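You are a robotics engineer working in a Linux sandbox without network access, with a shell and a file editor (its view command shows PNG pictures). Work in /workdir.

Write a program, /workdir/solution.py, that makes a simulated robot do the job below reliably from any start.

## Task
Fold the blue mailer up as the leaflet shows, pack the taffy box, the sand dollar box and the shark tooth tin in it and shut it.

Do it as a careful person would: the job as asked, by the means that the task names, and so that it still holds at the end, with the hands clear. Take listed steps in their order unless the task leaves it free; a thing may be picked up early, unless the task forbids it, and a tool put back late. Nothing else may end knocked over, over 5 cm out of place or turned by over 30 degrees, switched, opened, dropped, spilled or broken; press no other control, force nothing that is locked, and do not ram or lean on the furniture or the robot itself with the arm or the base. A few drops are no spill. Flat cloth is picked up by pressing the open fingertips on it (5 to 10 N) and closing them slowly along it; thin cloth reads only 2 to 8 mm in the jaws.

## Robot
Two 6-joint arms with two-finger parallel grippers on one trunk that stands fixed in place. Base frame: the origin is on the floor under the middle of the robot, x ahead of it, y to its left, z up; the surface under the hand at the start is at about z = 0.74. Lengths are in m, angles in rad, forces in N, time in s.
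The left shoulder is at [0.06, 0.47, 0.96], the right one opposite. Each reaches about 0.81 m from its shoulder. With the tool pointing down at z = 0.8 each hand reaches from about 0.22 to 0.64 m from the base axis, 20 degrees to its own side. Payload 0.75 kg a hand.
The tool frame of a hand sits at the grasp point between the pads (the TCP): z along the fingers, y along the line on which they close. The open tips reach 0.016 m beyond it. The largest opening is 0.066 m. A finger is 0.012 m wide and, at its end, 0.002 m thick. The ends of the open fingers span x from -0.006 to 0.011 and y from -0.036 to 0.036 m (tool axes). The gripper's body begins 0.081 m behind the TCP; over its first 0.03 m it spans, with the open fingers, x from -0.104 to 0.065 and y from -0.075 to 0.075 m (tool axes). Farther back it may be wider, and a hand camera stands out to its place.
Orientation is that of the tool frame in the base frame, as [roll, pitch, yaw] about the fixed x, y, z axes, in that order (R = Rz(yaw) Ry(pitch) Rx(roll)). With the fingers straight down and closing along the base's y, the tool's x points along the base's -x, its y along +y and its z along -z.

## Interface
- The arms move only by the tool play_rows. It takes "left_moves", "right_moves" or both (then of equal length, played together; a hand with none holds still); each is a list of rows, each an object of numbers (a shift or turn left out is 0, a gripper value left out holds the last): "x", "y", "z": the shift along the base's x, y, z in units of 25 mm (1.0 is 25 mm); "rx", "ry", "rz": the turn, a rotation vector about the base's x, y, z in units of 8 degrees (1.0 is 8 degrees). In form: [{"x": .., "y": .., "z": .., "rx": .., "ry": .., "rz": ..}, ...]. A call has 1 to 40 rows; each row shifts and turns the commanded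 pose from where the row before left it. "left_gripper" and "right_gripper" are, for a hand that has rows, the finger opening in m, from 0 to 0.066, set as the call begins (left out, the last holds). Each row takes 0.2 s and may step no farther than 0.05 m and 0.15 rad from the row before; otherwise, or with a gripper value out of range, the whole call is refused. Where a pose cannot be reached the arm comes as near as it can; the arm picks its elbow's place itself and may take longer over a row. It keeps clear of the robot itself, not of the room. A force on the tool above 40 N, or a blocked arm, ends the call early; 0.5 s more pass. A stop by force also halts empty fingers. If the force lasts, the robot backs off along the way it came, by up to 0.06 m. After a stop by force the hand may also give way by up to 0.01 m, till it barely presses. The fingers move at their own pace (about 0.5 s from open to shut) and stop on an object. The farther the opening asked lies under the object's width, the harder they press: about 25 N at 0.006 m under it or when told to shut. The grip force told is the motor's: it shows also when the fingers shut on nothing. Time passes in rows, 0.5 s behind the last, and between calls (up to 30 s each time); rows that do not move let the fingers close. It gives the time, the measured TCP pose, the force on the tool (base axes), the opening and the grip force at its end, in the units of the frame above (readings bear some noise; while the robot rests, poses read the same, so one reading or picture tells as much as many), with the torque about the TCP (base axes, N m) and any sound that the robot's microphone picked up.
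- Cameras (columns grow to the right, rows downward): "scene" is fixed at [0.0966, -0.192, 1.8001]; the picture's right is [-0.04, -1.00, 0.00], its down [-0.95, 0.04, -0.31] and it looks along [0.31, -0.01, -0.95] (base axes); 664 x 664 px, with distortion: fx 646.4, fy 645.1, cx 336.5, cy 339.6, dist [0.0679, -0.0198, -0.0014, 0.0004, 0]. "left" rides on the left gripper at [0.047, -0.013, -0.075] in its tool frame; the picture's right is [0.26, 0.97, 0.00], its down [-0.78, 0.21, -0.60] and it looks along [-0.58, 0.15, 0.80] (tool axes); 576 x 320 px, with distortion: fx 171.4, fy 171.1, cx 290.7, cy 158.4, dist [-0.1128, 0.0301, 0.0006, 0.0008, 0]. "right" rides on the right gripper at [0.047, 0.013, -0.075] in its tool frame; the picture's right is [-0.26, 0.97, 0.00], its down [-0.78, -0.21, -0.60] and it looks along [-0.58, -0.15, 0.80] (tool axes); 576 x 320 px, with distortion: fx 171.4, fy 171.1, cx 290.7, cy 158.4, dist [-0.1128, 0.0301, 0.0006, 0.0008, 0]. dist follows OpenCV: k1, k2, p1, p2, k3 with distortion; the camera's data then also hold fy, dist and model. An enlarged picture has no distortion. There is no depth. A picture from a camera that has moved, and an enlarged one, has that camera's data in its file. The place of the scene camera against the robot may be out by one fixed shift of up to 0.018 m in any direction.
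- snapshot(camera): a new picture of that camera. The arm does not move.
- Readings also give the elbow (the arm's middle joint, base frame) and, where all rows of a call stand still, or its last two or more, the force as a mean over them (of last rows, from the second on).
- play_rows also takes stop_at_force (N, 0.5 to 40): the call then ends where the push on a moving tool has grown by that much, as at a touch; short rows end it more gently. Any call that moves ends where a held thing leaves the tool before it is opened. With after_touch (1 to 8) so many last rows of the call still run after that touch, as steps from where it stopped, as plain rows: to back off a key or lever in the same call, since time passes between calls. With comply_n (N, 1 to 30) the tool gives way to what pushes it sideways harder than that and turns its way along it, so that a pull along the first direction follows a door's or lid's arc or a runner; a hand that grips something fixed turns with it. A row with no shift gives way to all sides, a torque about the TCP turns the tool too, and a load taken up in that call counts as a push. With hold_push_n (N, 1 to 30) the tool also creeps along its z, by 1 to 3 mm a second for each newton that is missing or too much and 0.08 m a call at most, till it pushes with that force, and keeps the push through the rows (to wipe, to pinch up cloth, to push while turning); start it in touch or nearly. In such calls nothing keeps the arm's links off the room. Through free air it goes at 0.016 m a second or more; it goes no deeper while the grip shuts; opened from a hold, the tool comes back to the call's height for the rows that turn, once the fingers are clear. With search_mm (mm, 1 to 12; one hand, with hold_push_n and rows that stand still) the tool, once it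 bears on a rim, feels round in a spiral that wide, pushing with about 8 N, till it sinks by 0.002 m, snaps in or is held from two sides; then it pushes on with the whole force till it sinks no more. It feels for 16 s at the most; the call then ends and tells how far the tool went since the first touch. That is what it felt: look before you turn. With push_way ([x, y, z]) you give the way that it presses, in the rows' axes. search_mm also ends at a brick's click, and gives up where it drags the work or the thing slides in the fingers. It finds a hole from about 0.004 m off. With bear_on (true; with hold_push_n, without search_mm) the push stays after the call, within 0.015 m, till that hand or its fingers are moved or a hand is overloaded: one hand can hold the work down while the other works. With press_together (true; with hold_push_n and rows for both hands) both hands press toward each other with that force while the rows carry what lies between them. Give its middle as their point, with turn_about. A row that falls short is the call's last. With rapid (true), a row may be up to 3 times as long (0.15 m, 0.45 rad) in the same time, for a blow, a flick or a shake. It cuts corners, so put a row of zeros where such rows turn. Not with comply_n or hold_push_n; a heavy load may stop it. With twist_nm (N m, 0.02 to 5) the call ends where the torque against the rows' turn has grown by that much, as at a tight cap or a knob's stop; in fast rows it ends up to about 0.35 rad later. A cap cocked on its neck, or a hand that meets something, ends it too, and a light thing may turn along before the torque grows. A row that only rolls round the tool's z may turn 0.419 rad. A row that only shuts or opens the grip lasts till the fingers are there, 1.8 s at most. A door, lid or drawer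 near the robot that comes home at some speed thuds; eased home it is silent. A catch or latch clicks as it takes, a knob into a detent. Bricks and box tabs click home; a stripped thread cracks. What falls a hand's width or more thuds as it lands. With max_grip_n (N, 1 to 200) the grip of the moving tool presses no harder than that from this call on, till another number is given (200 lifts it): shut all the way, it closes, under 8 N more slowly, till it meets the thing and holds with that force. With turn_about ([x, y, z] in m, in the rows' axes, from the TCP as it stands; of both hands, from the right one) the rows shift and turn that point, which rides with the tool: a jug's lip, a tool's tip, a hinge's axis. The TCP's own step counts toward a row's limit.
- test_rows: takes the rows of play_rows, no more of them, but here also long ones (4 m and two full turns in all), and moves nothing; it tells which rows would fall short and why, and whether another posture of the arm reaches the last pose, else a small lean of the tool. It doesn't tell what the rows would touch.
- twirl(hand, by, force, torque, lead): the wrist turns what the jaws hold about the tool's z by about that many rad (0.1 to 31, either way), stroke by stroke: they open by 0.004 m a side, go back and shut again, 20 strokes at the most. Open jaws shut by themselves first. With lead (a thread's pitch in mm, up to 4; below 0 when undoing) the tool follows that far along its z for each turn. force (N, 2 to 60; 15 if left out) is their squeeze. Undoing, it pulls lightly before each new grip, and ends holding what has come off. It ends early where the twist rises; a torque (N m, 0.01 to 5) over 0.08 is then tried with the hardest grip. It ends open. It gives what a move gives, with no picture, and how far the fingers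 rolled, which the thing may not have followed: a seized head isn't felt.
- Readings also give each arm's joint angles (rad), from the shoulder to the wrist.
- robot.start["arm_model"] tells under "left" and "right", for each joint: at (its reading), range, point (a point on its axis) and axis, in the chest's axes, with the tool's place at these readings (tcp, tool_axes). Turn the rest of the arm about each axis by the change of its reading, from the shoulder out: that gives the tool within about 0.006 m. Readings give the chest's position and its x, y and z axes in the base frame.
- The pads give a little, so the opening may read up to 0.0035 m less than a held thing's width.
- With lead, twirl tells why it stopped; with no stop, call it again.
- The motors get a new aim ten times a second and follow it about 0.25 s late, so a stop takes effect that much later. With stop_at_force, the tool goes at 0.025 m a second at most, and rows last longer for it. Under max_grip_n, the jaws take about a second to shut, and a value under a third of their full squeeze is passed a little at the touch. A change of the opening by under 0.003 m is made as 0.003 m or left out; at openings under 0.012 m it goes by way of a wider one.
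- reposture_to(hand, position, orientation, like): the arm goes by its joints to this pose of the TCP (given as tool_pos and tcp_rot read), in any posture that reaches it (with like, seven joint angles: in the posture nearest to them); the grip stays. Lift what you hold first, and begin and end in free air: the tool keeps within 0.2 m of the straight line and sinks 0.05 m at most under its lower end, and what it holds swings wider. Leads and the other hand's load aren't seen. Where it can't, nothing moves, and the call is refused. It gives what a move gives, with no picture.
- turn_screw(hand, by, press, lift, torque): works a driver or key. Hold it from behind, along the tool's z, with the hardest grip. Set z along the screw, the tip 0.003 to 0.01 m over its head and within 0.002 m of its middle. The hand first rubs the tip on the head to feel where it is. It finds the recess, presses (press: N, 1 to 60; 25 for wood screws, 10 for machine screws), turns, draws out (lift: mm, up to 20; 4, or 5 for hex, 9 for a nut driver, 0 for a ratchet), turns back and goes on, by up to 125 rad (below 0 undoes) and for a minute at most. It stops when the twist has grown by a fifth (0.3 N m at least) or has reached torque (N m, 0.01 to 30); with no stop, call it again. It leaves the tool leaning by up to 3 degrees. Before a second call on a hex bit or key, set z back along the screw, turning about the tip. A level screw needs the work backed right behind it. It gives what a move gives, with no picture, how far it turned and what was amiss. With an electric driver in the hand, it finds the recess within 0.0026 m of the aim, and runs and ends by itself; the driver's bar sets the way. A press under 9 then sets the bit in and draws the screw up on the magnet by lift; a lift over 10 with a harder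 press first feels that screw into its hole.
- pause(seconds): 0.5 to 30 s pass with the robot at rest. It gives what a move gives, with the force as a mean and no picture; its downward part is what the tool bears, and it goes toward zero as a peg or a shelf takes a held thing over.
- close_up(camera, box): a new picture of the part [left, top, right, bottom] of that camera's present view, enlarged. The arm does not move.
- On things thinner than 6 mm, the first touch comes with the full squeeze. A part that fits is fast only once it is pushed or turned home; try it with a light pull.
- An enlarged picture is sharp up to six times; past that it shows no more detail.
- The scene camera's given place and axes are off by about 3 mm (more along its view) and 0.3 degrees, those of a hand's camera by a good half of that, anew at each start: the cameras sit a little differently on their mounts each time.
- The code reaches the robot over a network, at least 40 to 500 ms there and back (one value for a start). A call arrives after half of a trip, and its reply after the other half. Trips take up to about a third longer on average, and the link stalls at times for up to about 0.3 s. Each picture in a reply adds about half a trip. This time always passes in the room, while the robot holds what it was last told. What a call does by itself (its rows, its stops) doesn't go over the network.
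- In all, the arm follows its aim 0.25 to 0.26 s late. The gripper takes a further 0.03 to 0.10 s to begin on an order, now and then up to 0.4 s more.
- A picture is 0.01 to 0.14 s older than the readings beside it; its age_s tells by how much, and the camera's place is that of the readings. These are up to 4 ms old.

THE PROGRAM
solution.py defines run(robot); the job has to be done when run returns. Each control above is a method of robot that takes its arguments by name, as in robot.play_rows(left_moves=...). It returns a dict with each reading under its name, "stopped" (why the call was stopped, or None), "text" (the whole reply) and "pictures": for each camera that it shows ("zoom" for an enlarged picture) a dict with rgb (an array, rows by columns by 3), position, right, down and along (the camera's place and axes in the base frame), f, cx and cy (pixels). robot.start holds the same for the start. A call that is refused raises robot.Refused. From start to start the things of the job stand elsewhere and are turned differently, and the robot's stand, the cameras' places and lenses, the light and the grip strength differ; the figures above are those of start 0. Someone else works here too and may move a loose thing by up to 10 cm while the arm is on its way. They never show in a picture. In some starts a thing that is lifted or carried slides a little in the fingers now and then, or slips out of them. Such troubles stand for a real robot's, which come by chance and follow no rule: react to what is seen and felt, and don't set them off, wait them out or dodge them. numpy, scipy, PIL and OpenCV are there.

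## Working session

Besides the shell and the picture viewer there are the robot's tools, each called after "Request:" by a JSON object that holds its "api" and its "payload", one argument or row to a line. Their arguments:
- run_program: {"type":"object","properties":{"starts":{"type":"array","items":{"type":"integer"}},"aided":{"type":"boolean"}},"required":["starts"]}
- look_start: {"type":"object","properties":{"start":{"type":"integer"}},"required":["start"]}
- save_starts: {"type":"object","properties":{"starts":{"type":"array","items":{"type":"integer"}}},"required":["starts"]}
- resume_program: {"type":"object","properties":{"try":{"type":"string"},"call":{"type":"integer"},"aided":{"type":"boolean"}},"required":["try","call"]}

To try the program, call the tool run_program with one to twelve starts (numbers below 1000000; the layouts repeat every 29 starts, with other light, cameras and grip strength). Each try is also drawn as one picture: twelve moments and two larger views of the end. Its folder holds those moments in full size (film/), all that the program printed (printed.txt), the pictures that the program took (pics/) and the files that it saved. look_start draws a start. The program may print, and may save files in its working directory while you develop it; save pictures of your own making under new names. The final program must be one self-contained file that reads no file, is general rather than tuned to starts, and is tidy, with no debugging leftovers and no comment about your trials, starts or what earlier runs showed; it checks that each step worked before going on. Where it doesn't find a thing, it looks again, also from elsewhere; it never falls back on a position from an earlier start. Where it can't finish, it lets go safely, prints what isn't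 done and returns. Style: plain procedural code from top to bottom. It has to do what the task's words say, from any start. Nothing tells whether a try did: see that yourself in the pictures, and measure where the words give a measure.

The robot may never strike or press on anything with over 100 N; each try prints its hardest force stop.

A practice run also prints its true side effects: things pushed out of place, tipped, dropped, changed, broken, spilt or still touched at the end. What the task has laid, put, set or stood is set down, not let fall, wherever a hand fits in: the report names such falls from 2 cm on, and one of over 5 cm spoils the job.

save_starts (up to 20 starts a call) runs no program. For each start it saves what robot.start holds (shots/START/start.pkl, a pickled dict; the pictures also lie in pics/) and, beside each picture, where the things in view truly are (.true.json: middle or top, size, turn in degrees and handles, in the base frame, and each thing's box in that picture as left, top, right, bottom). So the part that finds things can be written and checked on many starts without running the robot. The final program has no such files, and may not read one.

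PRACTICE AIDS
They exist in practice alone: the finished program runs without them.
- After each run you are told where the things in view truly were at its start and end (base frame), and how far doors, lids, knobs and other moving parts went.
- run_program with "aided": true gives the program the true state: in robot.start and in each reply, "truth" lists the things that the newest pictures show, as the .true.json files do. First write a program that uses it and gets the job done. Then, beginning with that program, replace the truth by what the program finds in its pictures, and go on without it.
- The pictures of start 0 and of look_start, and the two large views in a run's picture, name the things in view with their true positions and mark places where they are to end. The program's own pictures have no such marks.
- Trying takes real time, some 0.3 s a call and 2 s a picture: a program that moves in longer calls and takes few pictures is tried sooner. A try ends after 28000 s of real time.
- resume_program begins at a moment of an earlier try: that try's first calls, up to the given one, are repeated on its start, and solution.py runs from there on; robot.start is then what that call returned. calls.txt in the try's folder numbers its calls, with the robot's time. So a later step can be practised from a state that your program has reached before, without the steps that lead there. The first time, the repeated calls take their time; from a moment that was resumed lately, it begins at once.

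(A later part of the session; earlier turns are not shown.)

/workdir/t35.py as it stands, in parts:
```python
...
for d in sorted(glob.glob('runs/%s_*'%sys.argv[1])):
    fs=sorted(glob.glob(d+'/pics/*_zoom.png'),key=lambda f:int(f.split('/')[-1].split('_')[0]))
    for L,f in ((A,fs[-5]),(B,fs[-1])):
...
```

```bash
cd /workdir && cat start.py lid.py
```

```text
def begin(robot):
    S.update(robot=robot, reply=robot.start, arm={}, adrift=set(), heard=[], angles={}, items={}, held=None, holder=None,
             balance={}, error={"left": np.zeros(18), "right": np.zeros(18), "scene": np.zeros(6)})
    S["scene"] = as_view("scene", robot.start["pictures"]["scene"])
    for hand in SIDE:
        rest_here(hand)


def lookout(hand, lean=30):
    """High over the hand's own side of the table, with its camera turned toward the middle."""
    s = SIDE[hand]
    R = aim(heading(-90 * s, 90 - lean), (0, s, 0))
    return np.array([0.39, 0.36 * s, 1.16]) + 0.2 * R[:, 2], R


def withdraw(lean=30):
    glide({hand: lookout(hand, lean) for hand in SIDE}, grip={hand: OPEN for hand in SIDE})
    for hand in sorted(S["adrift"]):
        swing(hand, *lookout(hand, lean))


def survey(leans=(-14, 10, 30)):
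    views = []
    for lean in leans:
        withdraw(lean)
        wait(0.5)
        views += [hand_view(hand) for hand in SIDE]
    return views + [scene_view(np.array([0.44, 0, TABLE]), 1.1)]


def close_views(hand):
    """Views of the flat blank from poses of the hand that are spread widely."""
    s, random, views = SIDE[hand], np.random.default_rng(1), []
    middle = np.clip(S["box"][0] + S["box"][1] @ (0, 0.04, 0), (0.36, -0.06, 0), (0.4, 0.06, 1))
    while len(views) < 9:
        p = middle + random.uniform((-0.08, 0.04 * s - 0.1, 0.06), (0.08, 0.04 * s + 0.1, 0.13))
        lean = np.radians(random.uniform(0, 40)) * heading(random.uniform(0, 360), 0)
        R = rot(lean) @ about("z", -s * random.uniform(-15, 85)) @ DOWN
        q = inverse(hand, p, R)
        if q[2] > 0.3 and 0.45 < q[4] < 2 and abs(q[3]) < 1.4 and abs(q[5]) < 2.3 and 0.28 < p[0] - 0.2 * R[0, 2] < 0.5:
            glide({hand: (p, R)})
            wait(0.5)
            views.append(hand_view(hand))
    glide({hand: lookout(hand)})
    return views


def find_blank():
    """Find the blank and calibrate the arms and the cameras on it."""
    for _ in range(3):
        views = survey()
        S["balance"] = {name: white_balance([view for view in views if view["name"] == name]) for name in S["error"]}
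        views = [as_view(view["name"], view) for view in views]
        S["box"] = search_mailer([corrected(view) for view in views], {}, (0.38, 0), 0.25, range(-180, 180, 15))
        if len(calibrate(views, (0.03, 0.025, 0.02, 0.012, 0.008, 0.005))[0]) < 300:
            continue
        for hand in SIDE:
            rest_here(hand, S["arm"][hand]["command"])
            views += close_views(hand)
        keep('cal', views)  #dev
        miss, matches = calibrate(views, (0.03, 0.025, 0.02, 0.015, 0.012, 0.008, 0.005, 0.003, 0.003))
        for hand in SIDE:
            rest_here(hand, S["arm"][hand]["command"])
        S['gauge'] = flat_truth(S['robot'].T)[0] - S['box'][0] if S['robot'].T else 0  #dev
        log('cal', offby(), np.median(miss).round(2), (miss > 1.5).mean().round(3), sorted(len(m[0]) for m in matches)[:5])  #dev
        if np.median(miss) < 0.55 and sum(len(match[0]) < 30 for match in matches) <= 3:
            return views[:7]
    raise GiveUp("finding the blank")


LID_HINGE = np.array([0, 52.5, 59.5])


def spoke(degrees):
    """Direction in the mailer's frame, counted from backward over upward to forward."""
    return np.array([0, np.cos(np.radians(degrees)), np.sin(np.radians(degrees))])


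def lid_angle():
    return S["angles"]["back"] + S["angles"]["lid"]


def hold_floor(hand):
    s = SIDE[hand]
    hold(hand, (20 * s, -8, 3), about("x", 8) @ chisel(90 - 90 * s, 70, s), 0.085)


def crease_tuck(hand):
    """Pinch the tuck flap from the side and roll it over."""
    s = -SIDE[hand]

    def pose(u, tilt, tuck, force=0):
        lid = lid_angle() + tilt
        point = LID_HINGE + 99.6 * spoke(lid) + 22 * spoke(lid + tuck) + [u * s, 0, 0]
        return at(point, aim((-s, 0, 0), spoke(lid + tuck)), push=-force * spoke(lid + 90))

    hold_floor(OTHER[hand])
    glide({hand: pose(150, 0, S["angles"].get("tuck", 0))}, grip={hand: 0.05})
    glance({"lid": S["angles"]["lid"], "tuck": S["angles"].get("tuck", 0)})
    tuck = S["angles"]["tuck"]
    move({hand: [pose(80, 0, tuck)]})
    trim(hand)
    move({hand: [pose(59, 0, tuck)]}, step=0.01)
    jaws(hand, 0)
    show('pinched', hand)  #dev
    move({hand: [pose(59, min(b / 4, 4), b, min(b / 8, 2)) for b in np.linspace(tuck, 120, 13)]})
    show('rolled', hand)  #dev
    wait(2)
    move({hand: [pose(59, 2, b) for b in range(110, 59, -10)]})
    jaws(hand, 0.02)
    move({hand: [pose(150, 2, 60)]})
    show('off', hand)  #dev
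    rise(OTHER[hand], 0.11)
    withdraw()
    return confirm({"lid": -22, "tuck": 60}, {"tuck": 40})


def fold_wing(hand):
    """Push a wing of the lid far over, from behind."""
    s = -SIDE[hand]
    u = np.array([s, 0, 0])

    def pose(wing, force, tilt, d=33):
        w, normal = np.radians(wing), spoke(lid_angle() + tilt + 90)
        along, across = np.cos(w) * u + np.sin(w) * normal, np.cos(w) * normal - np.sin(w) * u
        R = about("x", 10) @ chisel(90 + 90 * s + s * np.interp(wing, (0, 90, 165), (15, 0, -20)), 28, -s)
        point = LID_HINGE + 77 * u + 39 * spoke(lid_angle() + tilt) + d * along - (2 + 4 * abs(np.cos(w))) * across
        return at(point, R, push=force * across)

    hold_floor(OTHER[hand])
    glide({hand: pose(-16, 0, -5, 90)}, grip={hand: 0})
    move({hand: [pose(-25, 0, 0, 40)]})
    trim(hand)
    move({hand: [pose(*a) for a in ((0, 1, 0), (18, 5, 10), (40, 5, 9), (65, 5, 6), (90, 5, 1), (110, 5, -5), (130, 5, -12),
                                    (150, 6, -18), (160, 5, -20))]}, step=0.008)
    show('wing', hand)  #dev
    wait(3)
    move({hand: [pose(*a) for a in ((145, 3, -15), (120, 1, -8), (95, 0, -3), (70, 0, 0), (50, 0, 0, 70))]}, step=0.02)
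    show('off', hand)  #dev
    rise(OTHER[hand], 0.11)
    withdraw()
    return confirm({"lid": -25, hand + " wing": 96}, {hand + " wing": 80})


def hold_wall(hand):
    """Press on a side wall with one fingertip; the other lies against its outer face."""
    s = -SIDE[hand]
    R, tip = about("x", 8) @ chisel(90 + 90 * s, 35, s), (3, s * 6, 15.5)
    pose = lambda u, w, force=0: at((u * s, 0, w), R, tip, (-0.08 * force * s, 0, -force))
    S["holder"] = hand
    glide({hand: pose(125, 110)}, grip={hand: 0.012})
    glance()
    move({hand: [pose(100, 68)]})
    trim(hand)
    move({hand: [pose(91, 67), pose(82, 67)] + [pose(82, 61, force) for force in (0, 3, 7, 12, 18)]}, step=0.004)
    show('holding', hand, tip)  #dev
    if tip_at(hand, tip)[2] < 52:
        raise Upset("the finger has missed the wall")


def push_lid(hand, end):
    """Push the lid over to that angle, keep it there a while and follow it back."""
    s, start = -SIDE[hand], lid_angle()
    lean = lambda b: about("x", np.interp(b, (60, 150), (-25, 5))) \
        @ chisel(90 + 90 * s, np.interp(b, (60, 150), (32, 72)), s)
    pose = lambda b, force: at(LID_HINGE + np.interp(b, (60, 130), (92, 85)) * spoke(b)
                               - np.interp(b, (60, 130), (12, 3)) * spoke(b + 90), lean(b), push=force * spoke(b + 90))
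    p, R, _ = pose(start - 10, 0)
    glide({hand: (p - np.interp(start, (60, 130), (0.1, 0.03)) * R[:, 2], R)}, grip={hand: 0})
    move({hand: [(p, R)]})
    move({hand: [pose(b, np.interp(b, (175, 183), (3, 8))) for b in np.linspace(start, end, 12)]}, step=0.012)
    show('lid', hand)  #dev
    wait(5)
    move({hand: [pose(b, 0) for b in np.linspace(160, max(100, start - 15), 5)]}, step=0.02)
    show('up', hand)  #dev
    rise(hand, 0.03, np.interp(start, (60, 130), (0.1, 0.03)))


def tuck_in(hand):
    """Bend the tuck flap in with the lower finger, and lower it behind the front wall."""
    s, lid, tuck = SIDE[hand], lid_angle(), S["angles"]["tuck"]
    R, tip = chisel(90 - 12 * s, 68, -s), rear_tip(-s, 0.057)

    def pose(lid, tuck, force=0, drag=0):
        along, across = spoke(lid + tuck), spoke(lid + tuck + 90)
        point = LID_HINGE + (25 * s, 0, 0) + 99.6 * spoke(lid) + 37 * along - 2 * across
        return at(point, R, tip, force * across - drag * along)

    glide({hand: pose(lid - 16, tuck)}, grip={hand: 0.057})
    move({hand: [pose(lid - 6, tuck)]})
    trim(hand)
    for a in ((lid + 2, tuck, 0.5), (135, 76, 3, 1), (138, 90, 5, 1), (141, 103, 6.5), (143, 116, 7.5), (150, 116, 7, -1),
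              (157, 114, 6, -2)):
        move({hand: [pose(*a)]}, step=0.012)
        show('tuck%d/%d' % a[:2], hand, tip)  #dev
    move({hand: [pose(158, 104), at((25 * s, -62, 72), R, tip), at((25 * s, -70, 120), R, tip)]}, step=0.012)
    show('off', hand, tip)  #dev


def shut():
    """Shut the lid once with its tuck flap outside, which sets its crease; then tuck the flap in and press it home."""
    hold_wall("right")
    if lid_angle() < 125:
        push_lid("left", 175)
        glance({"lid": 51, "tuck": 56})
    if lid_angle() > 115 and S["angles"]["tuck"] < 85:
        tuck_in("left")
        look({"lid": 66, "tuck": 102})
    if lid_angle() > 140 and S["angles"]["tuck"] > 80:
        push_lid("left", 184)
    jaws("right", 0.019)
    rise("right", 0.05, 0.05)
    withdraw()
    wait(10)
    return confirm({"lid": 91, "tuck": 89}, {"lid": 84, "tuck": 76})
```

```bash
cd /workdir && cat t35.py mont.py; for r in 3023 3024; do echo == $r; ls runs/075_start$r/pics | grep zoom.png | sed 's/_zoom.png//' | while read n; do grep "^$((10#$n)) " runs/075_start$r/calls.txt | cut -d' ' -f1,2 | tr '\n' ';'; done; echo; done; cat runs/075_start3024/pics/$(ls runs/075_start3024/pics | grep zoom.json | head -1); grep -v "play_rows$\|snapshot$\|pause$\|close_up$\|reposture_to$" runs/075_start3024/calls.txt | head
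```

```text
import sys,glob,cv2,numpy as np
A=[];B=[]
for d in sorted(glob.glob('runs/%s_*'%sys.argv[1])):
    fs=sorted(glob.glob(d+'/pics/*_zoom.png'),key=lambda f:int(f.split('/')[-1].split('_')[0]))
    for L,f in ((A,fs[-5]),(B,fs[-1])):
        i=cv2.imread(f); h=i.shape[0]; i=cv2.resize(i[int(h*.27):int(h*.8),int(h*.22):int(h*.75)],(280,280),interpolation=cv2.INTER_AREA); cv2.putText(i,d[-4:],(4,18),0,.6,(0,0,255),2); L.append(i)
while len(A)%5: A.append(A[0]*0); B.append(A[0]*0)
cv2.imwrite(sys.argv[2],np.vstack([np.hstack(L[k:k+5]) for k in range(0,len(A),5) for L in (A,B)]))
import sys,cv2,numpy as np,glob
# mont.py cols size files...
c=int(sys.argv[1]); s=int(sys.argv[2]); ims=[]
for f in sys.argv[3:]:
    i=cv2.imread(f); k=s/i.shape[1]; i=cv2.resize(i,(s,int(i.shape[0]*k)),interpolation=cv2.INTER_AREA if k<1 else cv2.INTER_CUBIC)
    cv2.putText(i,f.split('/')[-1][:-4],(4,16),0,.55,(0,0,0),3); cv2.putText(i,f.split('/')[-1][:-4],(4,16),0,.55,(255,255,255),1); ims.append(i)
rows=[]
for r in range(0,len(ims),c):
    g=ims[r:r+c]; h=max(i.shape[0] for i in g); R=np.zeros((h,s*c,3),np.uint8)
    for j,i in enumerate(g): R[:i.shape[0],j*s:j*s+s]=i
    rows.append(R)
cv2.imwrite('/workdir/m0.png',np.vstack(rows))
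== 3023
17 22.8;119 169.2;133 193.4;173 245.7;184 258.1;194 266.2;207 288.5;218 311.0;223 315.9;231 325.1;251 362.8;256 378.6;265 395.5;282 431.3;299 458.2;305 469.6;319 492.5;325 497.4;331 515.7;354 556.7;360 561.8;367 577.6;389 607.8;394 614.1;402 630.5;418 651.0;427 668.7;432 672.8;440 690.8;455 707.1;465 726.1;470 737.5;477 745.9;493 775.3;502 783.9;508 797.4;520 810.0;525 821.5;532 832.7;
== 3024
17 21.1;100 125.3;114 153.7;156 206.3;166 214.3;177 229.7;188 258.0;194 263.4;201 270.9;222 300.8;227 317.6;236 331.8;254 363.6;270 389.9;277 405.0;290 432.2;297 436.8;303 447.8;326 486.9;332 494.6;338 506.9;361 537.4;366 543.6;374 559.4;389 587.8;437 664.2;442 672.4;448 679.8;460 695.0;466 701.8;478 715.8;483 721.6;491 733.1;538 817.8;543 827.2;
{"position": [0.1464, -0.2868, 1.7678], "right": [0.4529, -0.8916, 0.0], "down": [-0.8171, -0.4151, -0.4002], "along": [0.3568, 0.1812, -0.9164], "f": 740.2, "cx": 337.5, "cy": 337.7, "age_s": 0.037}
```

```bash
cd /workdir && cat find.py
```

```text
TAFFY, SAND, TIN = "taffy box", "sand dollar box", "shark tooth tin"
ITEMS = {TAFFY: np.array([0.110, 0.045]), SAND: np.array([0.052, 0.052]), TIN: np.array([0.053, 0.053])}
THICK = 0.016
REGION = grid(around(0.47, 0.32, 0.008), around(0, 0.6, 0.008))
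SURFACE = np.c_[REGION, np.full(len(REGION), TABLE)]


def white_balance(views):
    """The gains that take a camera's colour cast out, so that the blank has its usual blue in these views."""
    red, blue = np.hstack([[lookup(view["rgb"][..., k], project(view, SURFACE)) + 1.0 for k in (0, 2)] for view in views])
    card = blue - red > max(10, 0.6 * np.percentile(blue - red, 99.5))
    gain = np.sqrt(np.median(blue[card] / red[card]) / 2) if card.sum() > 100 else 1
    return gain, 1, 1 / gain


def coloured(view):
    """The corrected view with maps of the items' colours, which are judged against that of the wood."""
    view = corrected(view)
    colour = np.log(cv2.GaussianBlur(view["rgb"], (0, 0), 0.7).astype(np.float32) + 5)
    pixels = project(view, SURFACE)
    pixels = pixels[lookup(view["tone"], pixels) < -0.13].astype(int)
    wood = np.median(colour[pixels[:, 1], pixels[:, 0]], 0) if len(pixels) > 20 else np.log([185, 155, 110])
    red, light, blue = np.moveaxis(colour - wood, 2, 0)
    glare = ramp(colour, np.log(245), np.log(256))
    red, blue = red - light + 0.15 * glare[..., 0], blue - light + 0.15 * glare[..., 2]
    view["yellow"] = ramp(0.3 * np.minimum(light, 0) - blue, 0.08, 0.2) * ramp(red, -0.16, -0.1)
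    view["pink"] = ramp(blue, 0.2, 0.32) * ramp(red, -0.1, -0.03) * ramp(light, -0.9, -0.6)
    view["cream"] = ramp(colour[..., 1] - min(wood[1], np.log(195)), 0.1, 0.25) * ramp(blue, 0.06, 0.14)
    view["slate"] = ramp(blue, 0.15, 0.28) * ramp(red, -0.08, -0.16) * ramp(light, 0.3, 0.1)
    view["solid"] = np.maximum(view["yellow"], ramp(blue, 0.1, 0.3))
    view["wood"] = (1 - view["yellow"]) * ramp(blue, 0.2, 0.12) * ramp(red, -0.12, -0.07)
    return view


def bare_table(views):
    """Map over the region of where the views show the hue of the wood around the flat blank, unlike the ground's."""
    rim = placed(panel_poses(S["box"], {}), EDGES[0], EDGES[1] + 0.02 * EDGES[2])
    votes, voters = np.zeros(len(REGION)), 0.2
    for view in views:
        red, green, _ = np.moveaxis(cv2.GaussianBlur(view["rgb"], (0, 0), 1.5) + 5.0, 2, 0)
        hue, warm = np.log(red / green), 1.0 * (view["card"] < -0.9) * (red < 255)
        beside, pixels = project(view, rim), project(view, SURFACE)
        wood = lookup(hue, beside)[lookup(warm, beside) > 0.9]
        if len(wood) > 20:
            votes = votes + lookup(warm, pixels) * ramp(np.abs(lookup(hue, pixels) - np.median(wood)), 0.06, 0.035)
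            voters = voters + lookup(warm, pixels)
    bare = ramp(votes / voters, 0.3, 0.6)
    for name, (place, _) in S["items"].items():
        bare[np.linalg.norm(SURFACE - place, axis=1) < ITEMS[name].max() / 2 + 0.025] = 1
    return bare.reshape(len(np.unique(REGION[:, 0])), -1)


def ring(radius, height, corners=False):
    angles = np.radians(np.arange(0, 360, 15))
    points = np.c_[np.cos(angles), np.sin(angles)]
    if corners:
        points /= np.abs(points).max(1, keepdims=True)
    return np.c_[points * radius, np.full(len(points), height)]


def item_marks(name, base=0):
    """The marks of an item's top."""
    marks = [({TAFFY: "pink", SAND: "cream", TIN: "yellow"}[name], ring(0.014, base + THICK), 1)]
    return marks + [("slate", ring(0.0255, base + THICK), 1.3)] * (name == SAND)


def find_item(name, views, places):
    """Place and yaw of an item that lies on the table at one of these places, or None."""
    half, corners = ITEMS[name] / 2, name != TIN
    for _ in range(3):
        marks = item_marks(name) + [("wood", ring(np.linalg.norm(half) + 0.01, THICK / 2), 1.1)]
        score, place, _ = best_place(views, marks, places, [0])
        if score < 0.3:
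            return None
        places = places[np.linalg.norm(places - place[:2], axis=1) > 0.04]
        yaws = {TAFFY: range(0, 180, 10), SAND: range(0, 90, 10), TIN: [0]}[name]
        for reach, step, margin in ((half[0] - 0.01, 0.004, 0.005), (0.004, 0.001, 0.002)):
            points = np.concatenate([ring(half + side * margin, height, corners)
                                     for side in (-1, 1) for height in (0, THICK)])
            marks = [("pink" if name == TAFFY else "solid", points, np.repeat([2, -2], len(points) // 2))]
            score, place, yaw = best_place(views, marks, square(place, reach, step), yaws)
            yaws = around(yaw, 8 * corners, 2)
        if score > 0.1:
            return place, yaw
    return None
```

```bash
cd /workdir && P=runs/075_start3024/pics; python3 mont.py 3 480 $P/361_zoom.png $P/366_zoom.png $P/374_zoom.png $P/389_zoom.png $P/437_zoom.png $P/442_zoom.png && cp m0.png m1.png; P=runs/075_start3023/pics; python3 mont.py 3 480 $P/360_zoom.png $P/367_zoom.png $P/389_zoom.png $P/402_zoom.png $P/418_zoom.png $P/427_zoom.png; sed -n 361,440p runs/075_start3024/calls.txt | awk '{printf "%s:%s:%s ", $1,$2,substr($4,1,4)}'; echo; sed -n 354,395p runs/075_start3023/calls.txt | awk '{printf "%s:%s:%s ", $1,$2,substr($4,1,4)}'; ls runs/075_start3024/film
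```

```text
361:537.4:play 362:538.2:play 363:539.5:play 364:540.7:play 365:542.9:play 366:543.6:play 367:549.7:play 368:550.5:play 369:551.6:play 370:552.8:play 371:555.0:play 372:555.8:play 373:558.6:play 374:559.4:play 375:564.9:play 376:566.1:play 377:568.3:play 378:569.2:play 379:570.0:play 380:570.8:play 381:571.9:play 382:573.1:play 383:575.3:play 384:576.0:play 385:579.2:play 386:579.9:play 387:581.1:play 388:586.7:play 389:587.8:paus 390:587.8:snap 391:587.9:snap 392:588.0:clos 393:590.8:play 394:591.8:paus 395:591.9:snap 396:592.0:snap 397:592.1:clos 398:594.7:play 399:599.3:play 400:600.4:paus 401:600.4:snap 402:600.5:snap 403:600.6:clos 404:602.3:play 405:603.1:play 406:605.7:play 407:611.5:play 408:612.4:play 409:613.8:play 410:622.2:play 411:623.3:paus 412:623.3:snap 413:623.4:snap 414:623.5:clos 415:625.7:play 416:634.1:play 417:635.1:paus 418:635.2:snap 419:635.3:snap 420:635.4:clos 421:637.2:play 422:638.0:play 423:640.8:play 424:643.4:play 425:644.4:play 426:645.7:play 427:654.1:play 428:655.2:paus 429:655.2:snap 430:655.3:snap 431:655.4:clos 432:660.9:play 433:662.0:paus 434:662.0:snap 435:662.1:snap 436:662.2:clos 437:664.2:play 438:665.9:play 439:669.9:play 440:671.3:play 
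354:556.7:play 355:557.8:paus 356:557.9:snap 357:558.1:snap 358:558.3:clos 359:559.6:play 360:561.8:play 361:564.1:play 362:566.2:paus 363:567.6:play 364:571.3:play 365:572.1:play 366:574.4:play 367:577.6:play 368:579.7:play 369:581.3:play 370:582.4:paus 371:582.5:snap 372:582.7:snap 373:582.9:clos 374:584.3:play 375:585.8:play 376:587.1:play 377:588.6:play 378:593.8:play 379:594.9:paus 380:595.0:snap 381:595.2:snap 382:595.4:clos 383:602.8:play 384:603.9:paus 385:604.0:snap 386:604.2:snap 387:604.4:clos 388:606.0:play 389:607.8:play 390:612.5:play 391:613.6:paus 392:613.7:snap 393:613.9:snap 394:614.1:clos 395:615.4:play 00_0s.png
01_38s.png
02_63s.png
03_108s.png
04_140s.png
05_202s.png
06_253s.png
07_353s.png
08_444s.png
09_611s.png
10_716s.png
11_839s.png
```

View /workdir/m1.png

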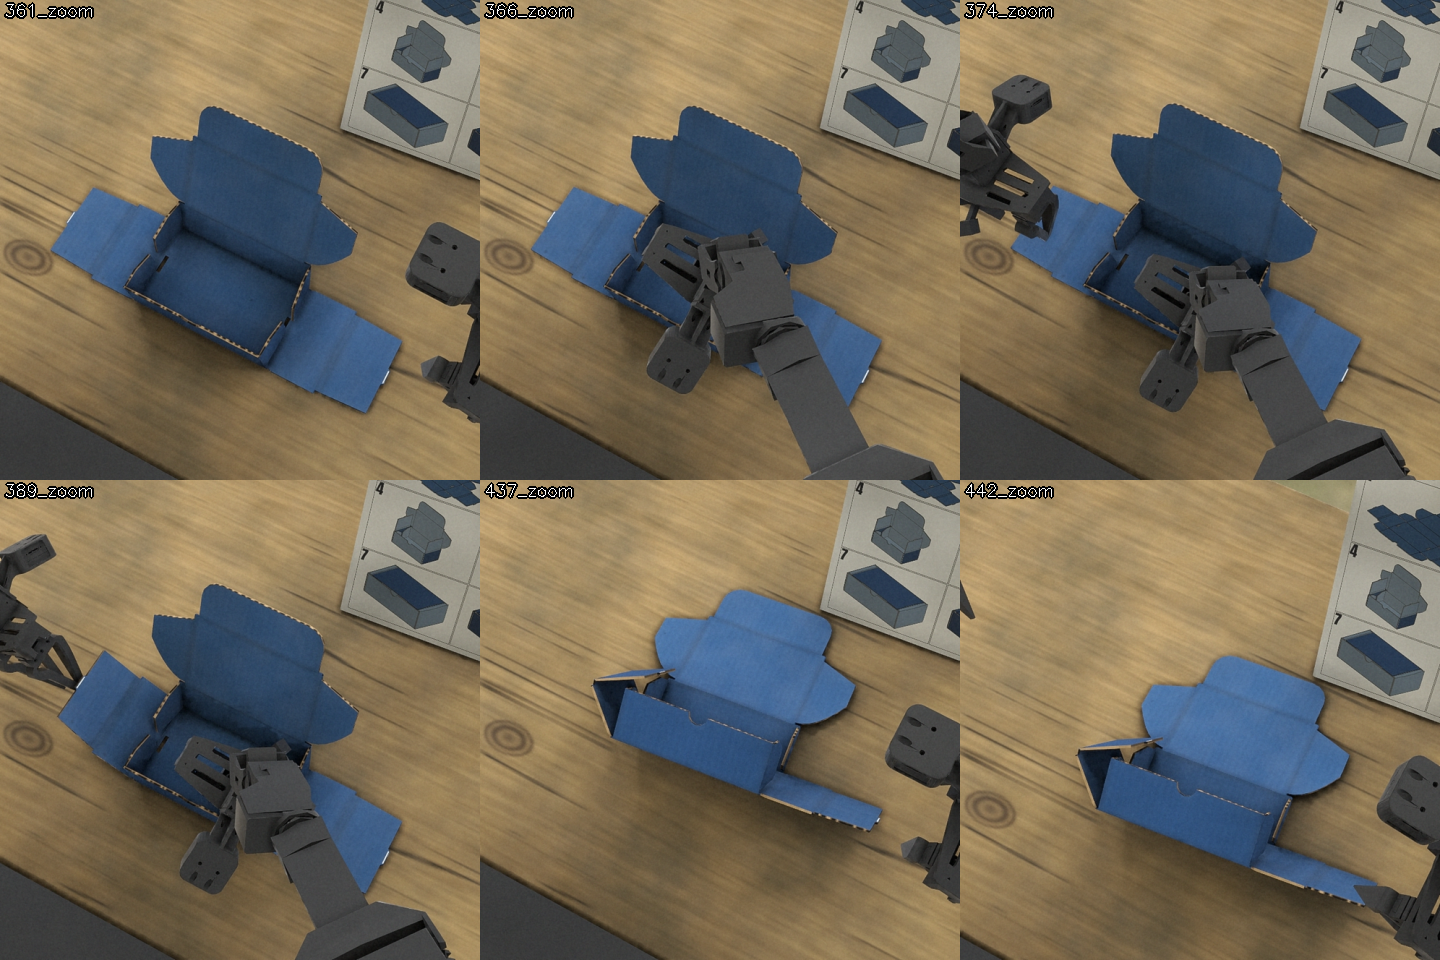

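View /workdir/m0.png

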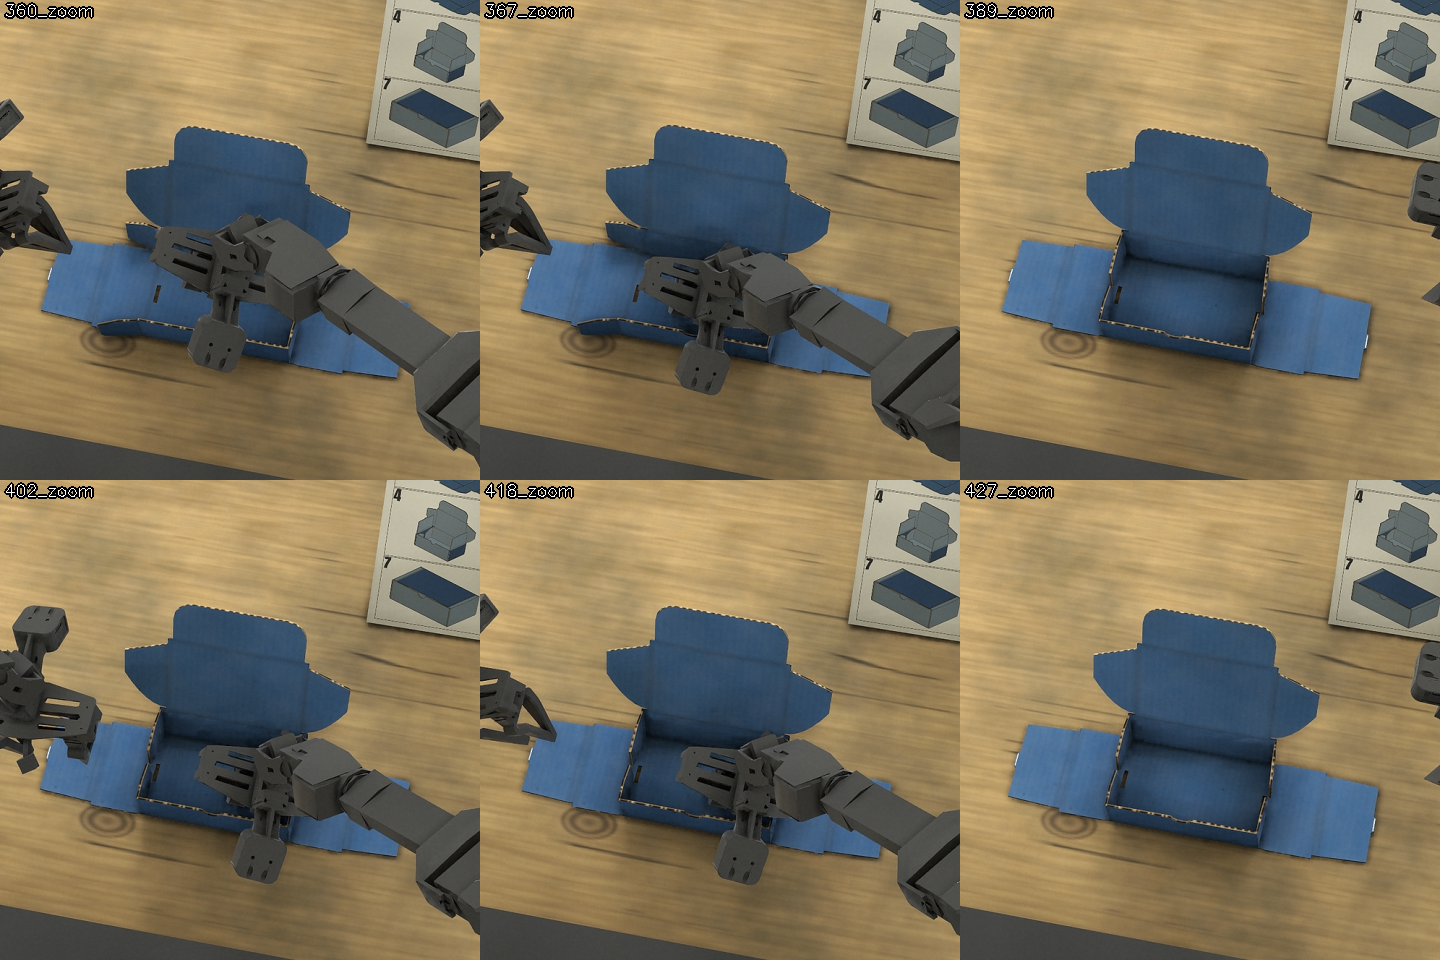

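```bash
cd /workdir && echo 'UNTIL="right side"' > e34.py && ./B e34.py && tail -3 solution.py
```

```text
    except Done: return
    if 'DRY' not in globals(): S['robot'].pause(seconds=30); look(); log('END',tangles().get('Lid'),tangles().get('Tuck'))
UNTIL="right side"
```

Request:
{"api": "run_program", "payload": {
  "starts": [3023,3024],
  "aided": true
}}

```text
start 3023: the program ran to its end; ended at 690 s after 453 calls; force stops 0; side effects: none; picture: runs/076_start3023/film.png
truly, at the start (base frame, m): blue mailer middle [0.337, 0.014, 0.741], turned -127.0 degrees; taffy box middle [0.46, 0.309, 0.748], turned -120.0 degrees; blue mailer inside top [0.34, 0.012, 0.743], turned -127.0 degrees; sand dollar box middle [0.562, -0.231, 0.748], turned -94.0 degrees; shark tooth tin middle [0.408, -0.303, 0.748], turned 61.0 degrees; blue mailer left front ear middle [0.337, 0.147, 0.741], turned to -0.0 degrees (shut 90.0, open 0.0); blue mailer left outer wall middle [0.407, 0.108, 0.741], turned to -0.0 degrees (shut 90.0, open 0.0); blue mailer front wall middle [0.272, 0.062, 0.741], turned to 0.0 degrees (shut 90.0, open 0.0); blue mailer left wall top middle [0.426, 0.134, 0.741], turned to -0.0 degrees (shut 90.0, open 0.0); blue mailer left inner wall middle [0.445, 0.16, 0.741], turned to -0.0 degrees (shut 90.0, open 0.0); blue mailer left back ear middle [0.464, 0.053, 0.741], turned to 0.0 degrees (shut 90.0, open 0.0); blue mailer back wall middle [0.402, -0.034, 0.741], turned to -0.0 degrees (shut 90.0, open 0.0); blue mailer right wall top middle [0.248, -0.106, 0.741], turned to -0.0 degrees (shut 90.0, open 0.0); blue mailer right outer wall middle [0.267, -0.08, 0.741], turned to -0.0 degrees (shut 90.0, open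 0.0); blue mailer right inner wall middle [0.229, -0.132, 0.741], turned to -0.0 degrees (shut 90.0, open 0.0); blue mailer right back ear middle [0.336, -0.119, 0.741], turned to 0.0 degrees (shut 90.0, open 0.0)
truly, at the end (base frame, m): blue mailer middle [0.392, -0.003, 0.741], turned -90.0 degrees; taffy box middle [0.376, 0.453, 0.748], turned 180.0 degrees; blue mailer inside top [0.396, -0.003, 0.743], turned -90.0 degrees; sand dollar box middle [0.464, -0.438, 0.748], turned 179.0 degrees; shark tooth tin middle [0.363, -0.436, 0.748], turned 32.0 degrees; blue mailer left lid wing middle [0.466, 0.095, 0.845], turned to 1.3 degrees (shut 90.0, open 0.0); blue mailer right lid wing middle [0.465, -0.101, 0.845], turned to 1.3 degrees (shut 90.0, open 0.0); blue mailer left wall top middle [0.392, 0.083, 0.8], turned to 82.8 degrees (shut 90.0, open 0.0); blue mailer right wall top middle [0.392, -0.088, 0.8], turned to 81.0 degrees (shut 90.0, open 0.0); blue mailer left outer wall middle [0.392, 0.086, 0.771], turned to 89.5 degrees (shut 90.0, open 0.0); blue mailer right outer wall middle [0.392, -0.091, 0.771], turned to 89.6 degrees (shut 90.0, open 0.0); blue mailer left inner wall middle [0.392, 0.079, 0.772], turned to 96.4 degrees (shut 90.0, open 0.0); blue mailer left front ear middle [0.363, 0.083, 0.769], turned to 89.4 degrees (shut 90.0, open 0.0); blue mailer right inner wall middle [0.392, -0.084, 0.772], turned to 98.2 degrees (shut 90.0, open 0.0); blue mailer right front ear middle [0.362, -0.087, 0.769], turned to 89.4 degrees (shut 90.0, open 0.0); blue mailer tuck flap middle [0.496, -0.003, 0.913], turned to 1.1 degrees (shut 90.0, open 0.0)
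truly, parts that move: blue mailer left front ear turns from 90 (shut) to 0 (open) degrees: -0 at the start, -29.7 to 161.9 on the way, 89.4 at the end; blue mailer left outer wall turns from 90 (shut) to 0 (open) degrees: -0 at the start, -0 to 90 on the way, 89.5 at the end; blue mailer front wall turns from 90 (shut) to 0 (open) degrees: 0 at the start, 0 to 147.4 on the way, 89 at the end; blue mailer left wall top turns from 90 (shut) to 0 (open) degrees: -0 at the start, -0.8 to 96.6 on the way, 82.8 at the end; blue mailer left inner wall turns from 90 (shut) to 0 (open) degrees: -0 at the start, -0 to 110.9 on the way, 96.4 at the end; blue mailer left back ear turns from 90 (shut) to 0 (open) degrees: 0 at the start, -37.7 to 152.1 on the way, 89.4 at the end; blue mailer back wall turns from 90 (shut) to 0 (open) degrees: -0 at the start, -0.1 to 149.3 on the way, 88.9 at the end; blue mailer right wall top turns from 90 (shut) to 0 (open) degrees: -0 at the start, -0 to 98.5 on the way, 81 at the end

start 3024: the program ran to its end; ended at 641 s after 432 calls; force stops 0; side effects: none; picture: runs/076_start3024/film.png
truly, at the start (base frame, m): blue mailer middle [0.331, -0.031, 0.741], turned -69.0 degrees; taffy box middle [0.614, 0.269, 0.748], turned -145.0 degrees; blue mailer inside top [0.335, -0.029, 0.743], turned -69.0 degrees; sand dollar box middle [0.57, -0.139, 0.748], turned 23.0 degrees; shark tooth tin middle [0.486, -0.273, 0.748], turned -151.0 degrees; blue mailer right inner wall middle [0.396, -0.2, 0.741], turned to -0.0 degrees (shut 90.0, open 0.0); blue mailer right wall top middle [0.384, -0.171, 0.741], turned to -0.0 degrees (shut 90.0, open 0.0); blue mailer right outer wall middle [0.373, -0.141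, 0.741], turned to -0.0 degrees (shut 90.0, open 0.0); blue mailer right front ear middle [0.295, -0.159, 0.741], turned to -0.0 degrees (shut 90.0, open 0.0); blue mailer right back ear middle [0.443, -0.103, 0.741], turned to 0.0 degrees (shut 90.0, open 0.0); blue mailer left back ear middle [0.367, 0.098, 0.741], turned to 0.0 degrees (shut 90.0, open 0.0); blue mailer front wall middle [0.256, -0.059, 0.741], turned to 0.0 degrees (shut 90.0, open 0.0); blue mailer left outer wall middle [0.29, 0.079, 0.741], turned to -0.0 degrees (shut 90.0, open 0.0); blue mailer left wall top middle [0.278, 0.109, 0.741], turned to -0.0 degrees (shut 90.0, open 0.0); blue mailer left inner wall middle [0.267, 0.139, 0.741], turned to -0.0 degrees (shut 90.0, open 0.0); blue mailer left lid wing middle [0.446, 0.117, 0.741], turned to 0.0 degrees (shut 90.0, open 0.0)
truly, at the end (base frame, m): blue mailer middle [0.389, -0.003, 0.741], turned -90.0 degrees; taffy box middle [0.371, 0.455, 0.748], turned 0.0 degrees; blue mailer inside top [0.393, -0.003, 0.743], turned -90.0 degrees; sand dollar box middle [0.274, -0.46, 0.748], turned 179.0 degrees; shark tooth tin middle [0.369, -0.438, 0.748], turned 147.0 degrees; blue mailer left lid wing middle [0.46, 0.095, 0.846], turned to 1.3 degrees (shut 90.0, open 0.0); blue mailer right lid wing middle [0.461, -0.101, 0.846], turned to 1.3 degrees (shut 90.0, open 0.0); blue mailer left wall top middle [0.388, 0.082, 0.8], turned to 84.5 degrees (shut 90.0, open 0.0); blue mailer right wall top middle [0.39, -0.088, 0.8], turned to 85.6 degrees (shut 90.0, open 0.0); blue mailer left outer wall middle [0.388, 0.085, 0.771], turned to 89.5 degrees (shut 90.0, open 0.0); blue mailer right outer wall middle [0.39, -0.092, 0.771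], turned to 89.5 degrees (shut 90.0, open 0.0); blue mailer left inner wall middle [0.388, 0.078, 0.772], turned to 94.8 degrees (shut 90.0, open 0.0); blue mailer right inner wall middle [0.39, -0.085, 0.772], turned to 93.7 degrees (shut 90.0, open 0.0); blue mailer right front ear middle [0.36, -0.089, 0.769], turned to 89.4 degrees (shut 90.0, open 0.0); blue mailer tuck flap middle [0.49, -0.002, 0.915], turned to 1.1 degrees (shut 90.0, open 0.0); blue mailer lid middle [0.461, -0.003, 0.845], turned to -22.2 degrees (shut 90.0, open 0.0)
truly, parts that move: blue mailer right inner wall turns from 90 (shut) to 0 (open) degrees: -0 at the start, -0 to 110.1 on the way, 93.7 at the end; blue mailer right wall top turns from 90 (shut) to 0 (open) degrees: -0 at the start, -0.1 to 98.2 on the way, 85.6 at the end; blue mailer right outer wall turns from 90 (shut) to 0 (open) degrees: -0 at the start, -0 to 90 on the way, 89.5 at the end; blue mailer right front ear turns from 90 (shut) to 0 (open) degrees: -0 at the start, -27.9 to 156.6 on the way, 89.4 at the end; blue mailer right back ear turns from 90 (shut) to 0 (open) degrees: 0 at the start, -28.9 to 150.7 on the way, 89.4 at the end; blue mailer left back ear turns from 90 (shut) to 0 (open) degrees: 0 at the start, -28.9 to 153.4 on the way, 89.4 at the end; blue mailer front wall turns from 90 (shut) to 0 (open) degrees: 0 at the start, 0 to 147 on the way, 89.2 at the end; blue mailer left outer wall turns from 90 (shut) to 0 (open) degrees: -0 at the start, -0 to 90 on the way, 89.5 at the end
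```

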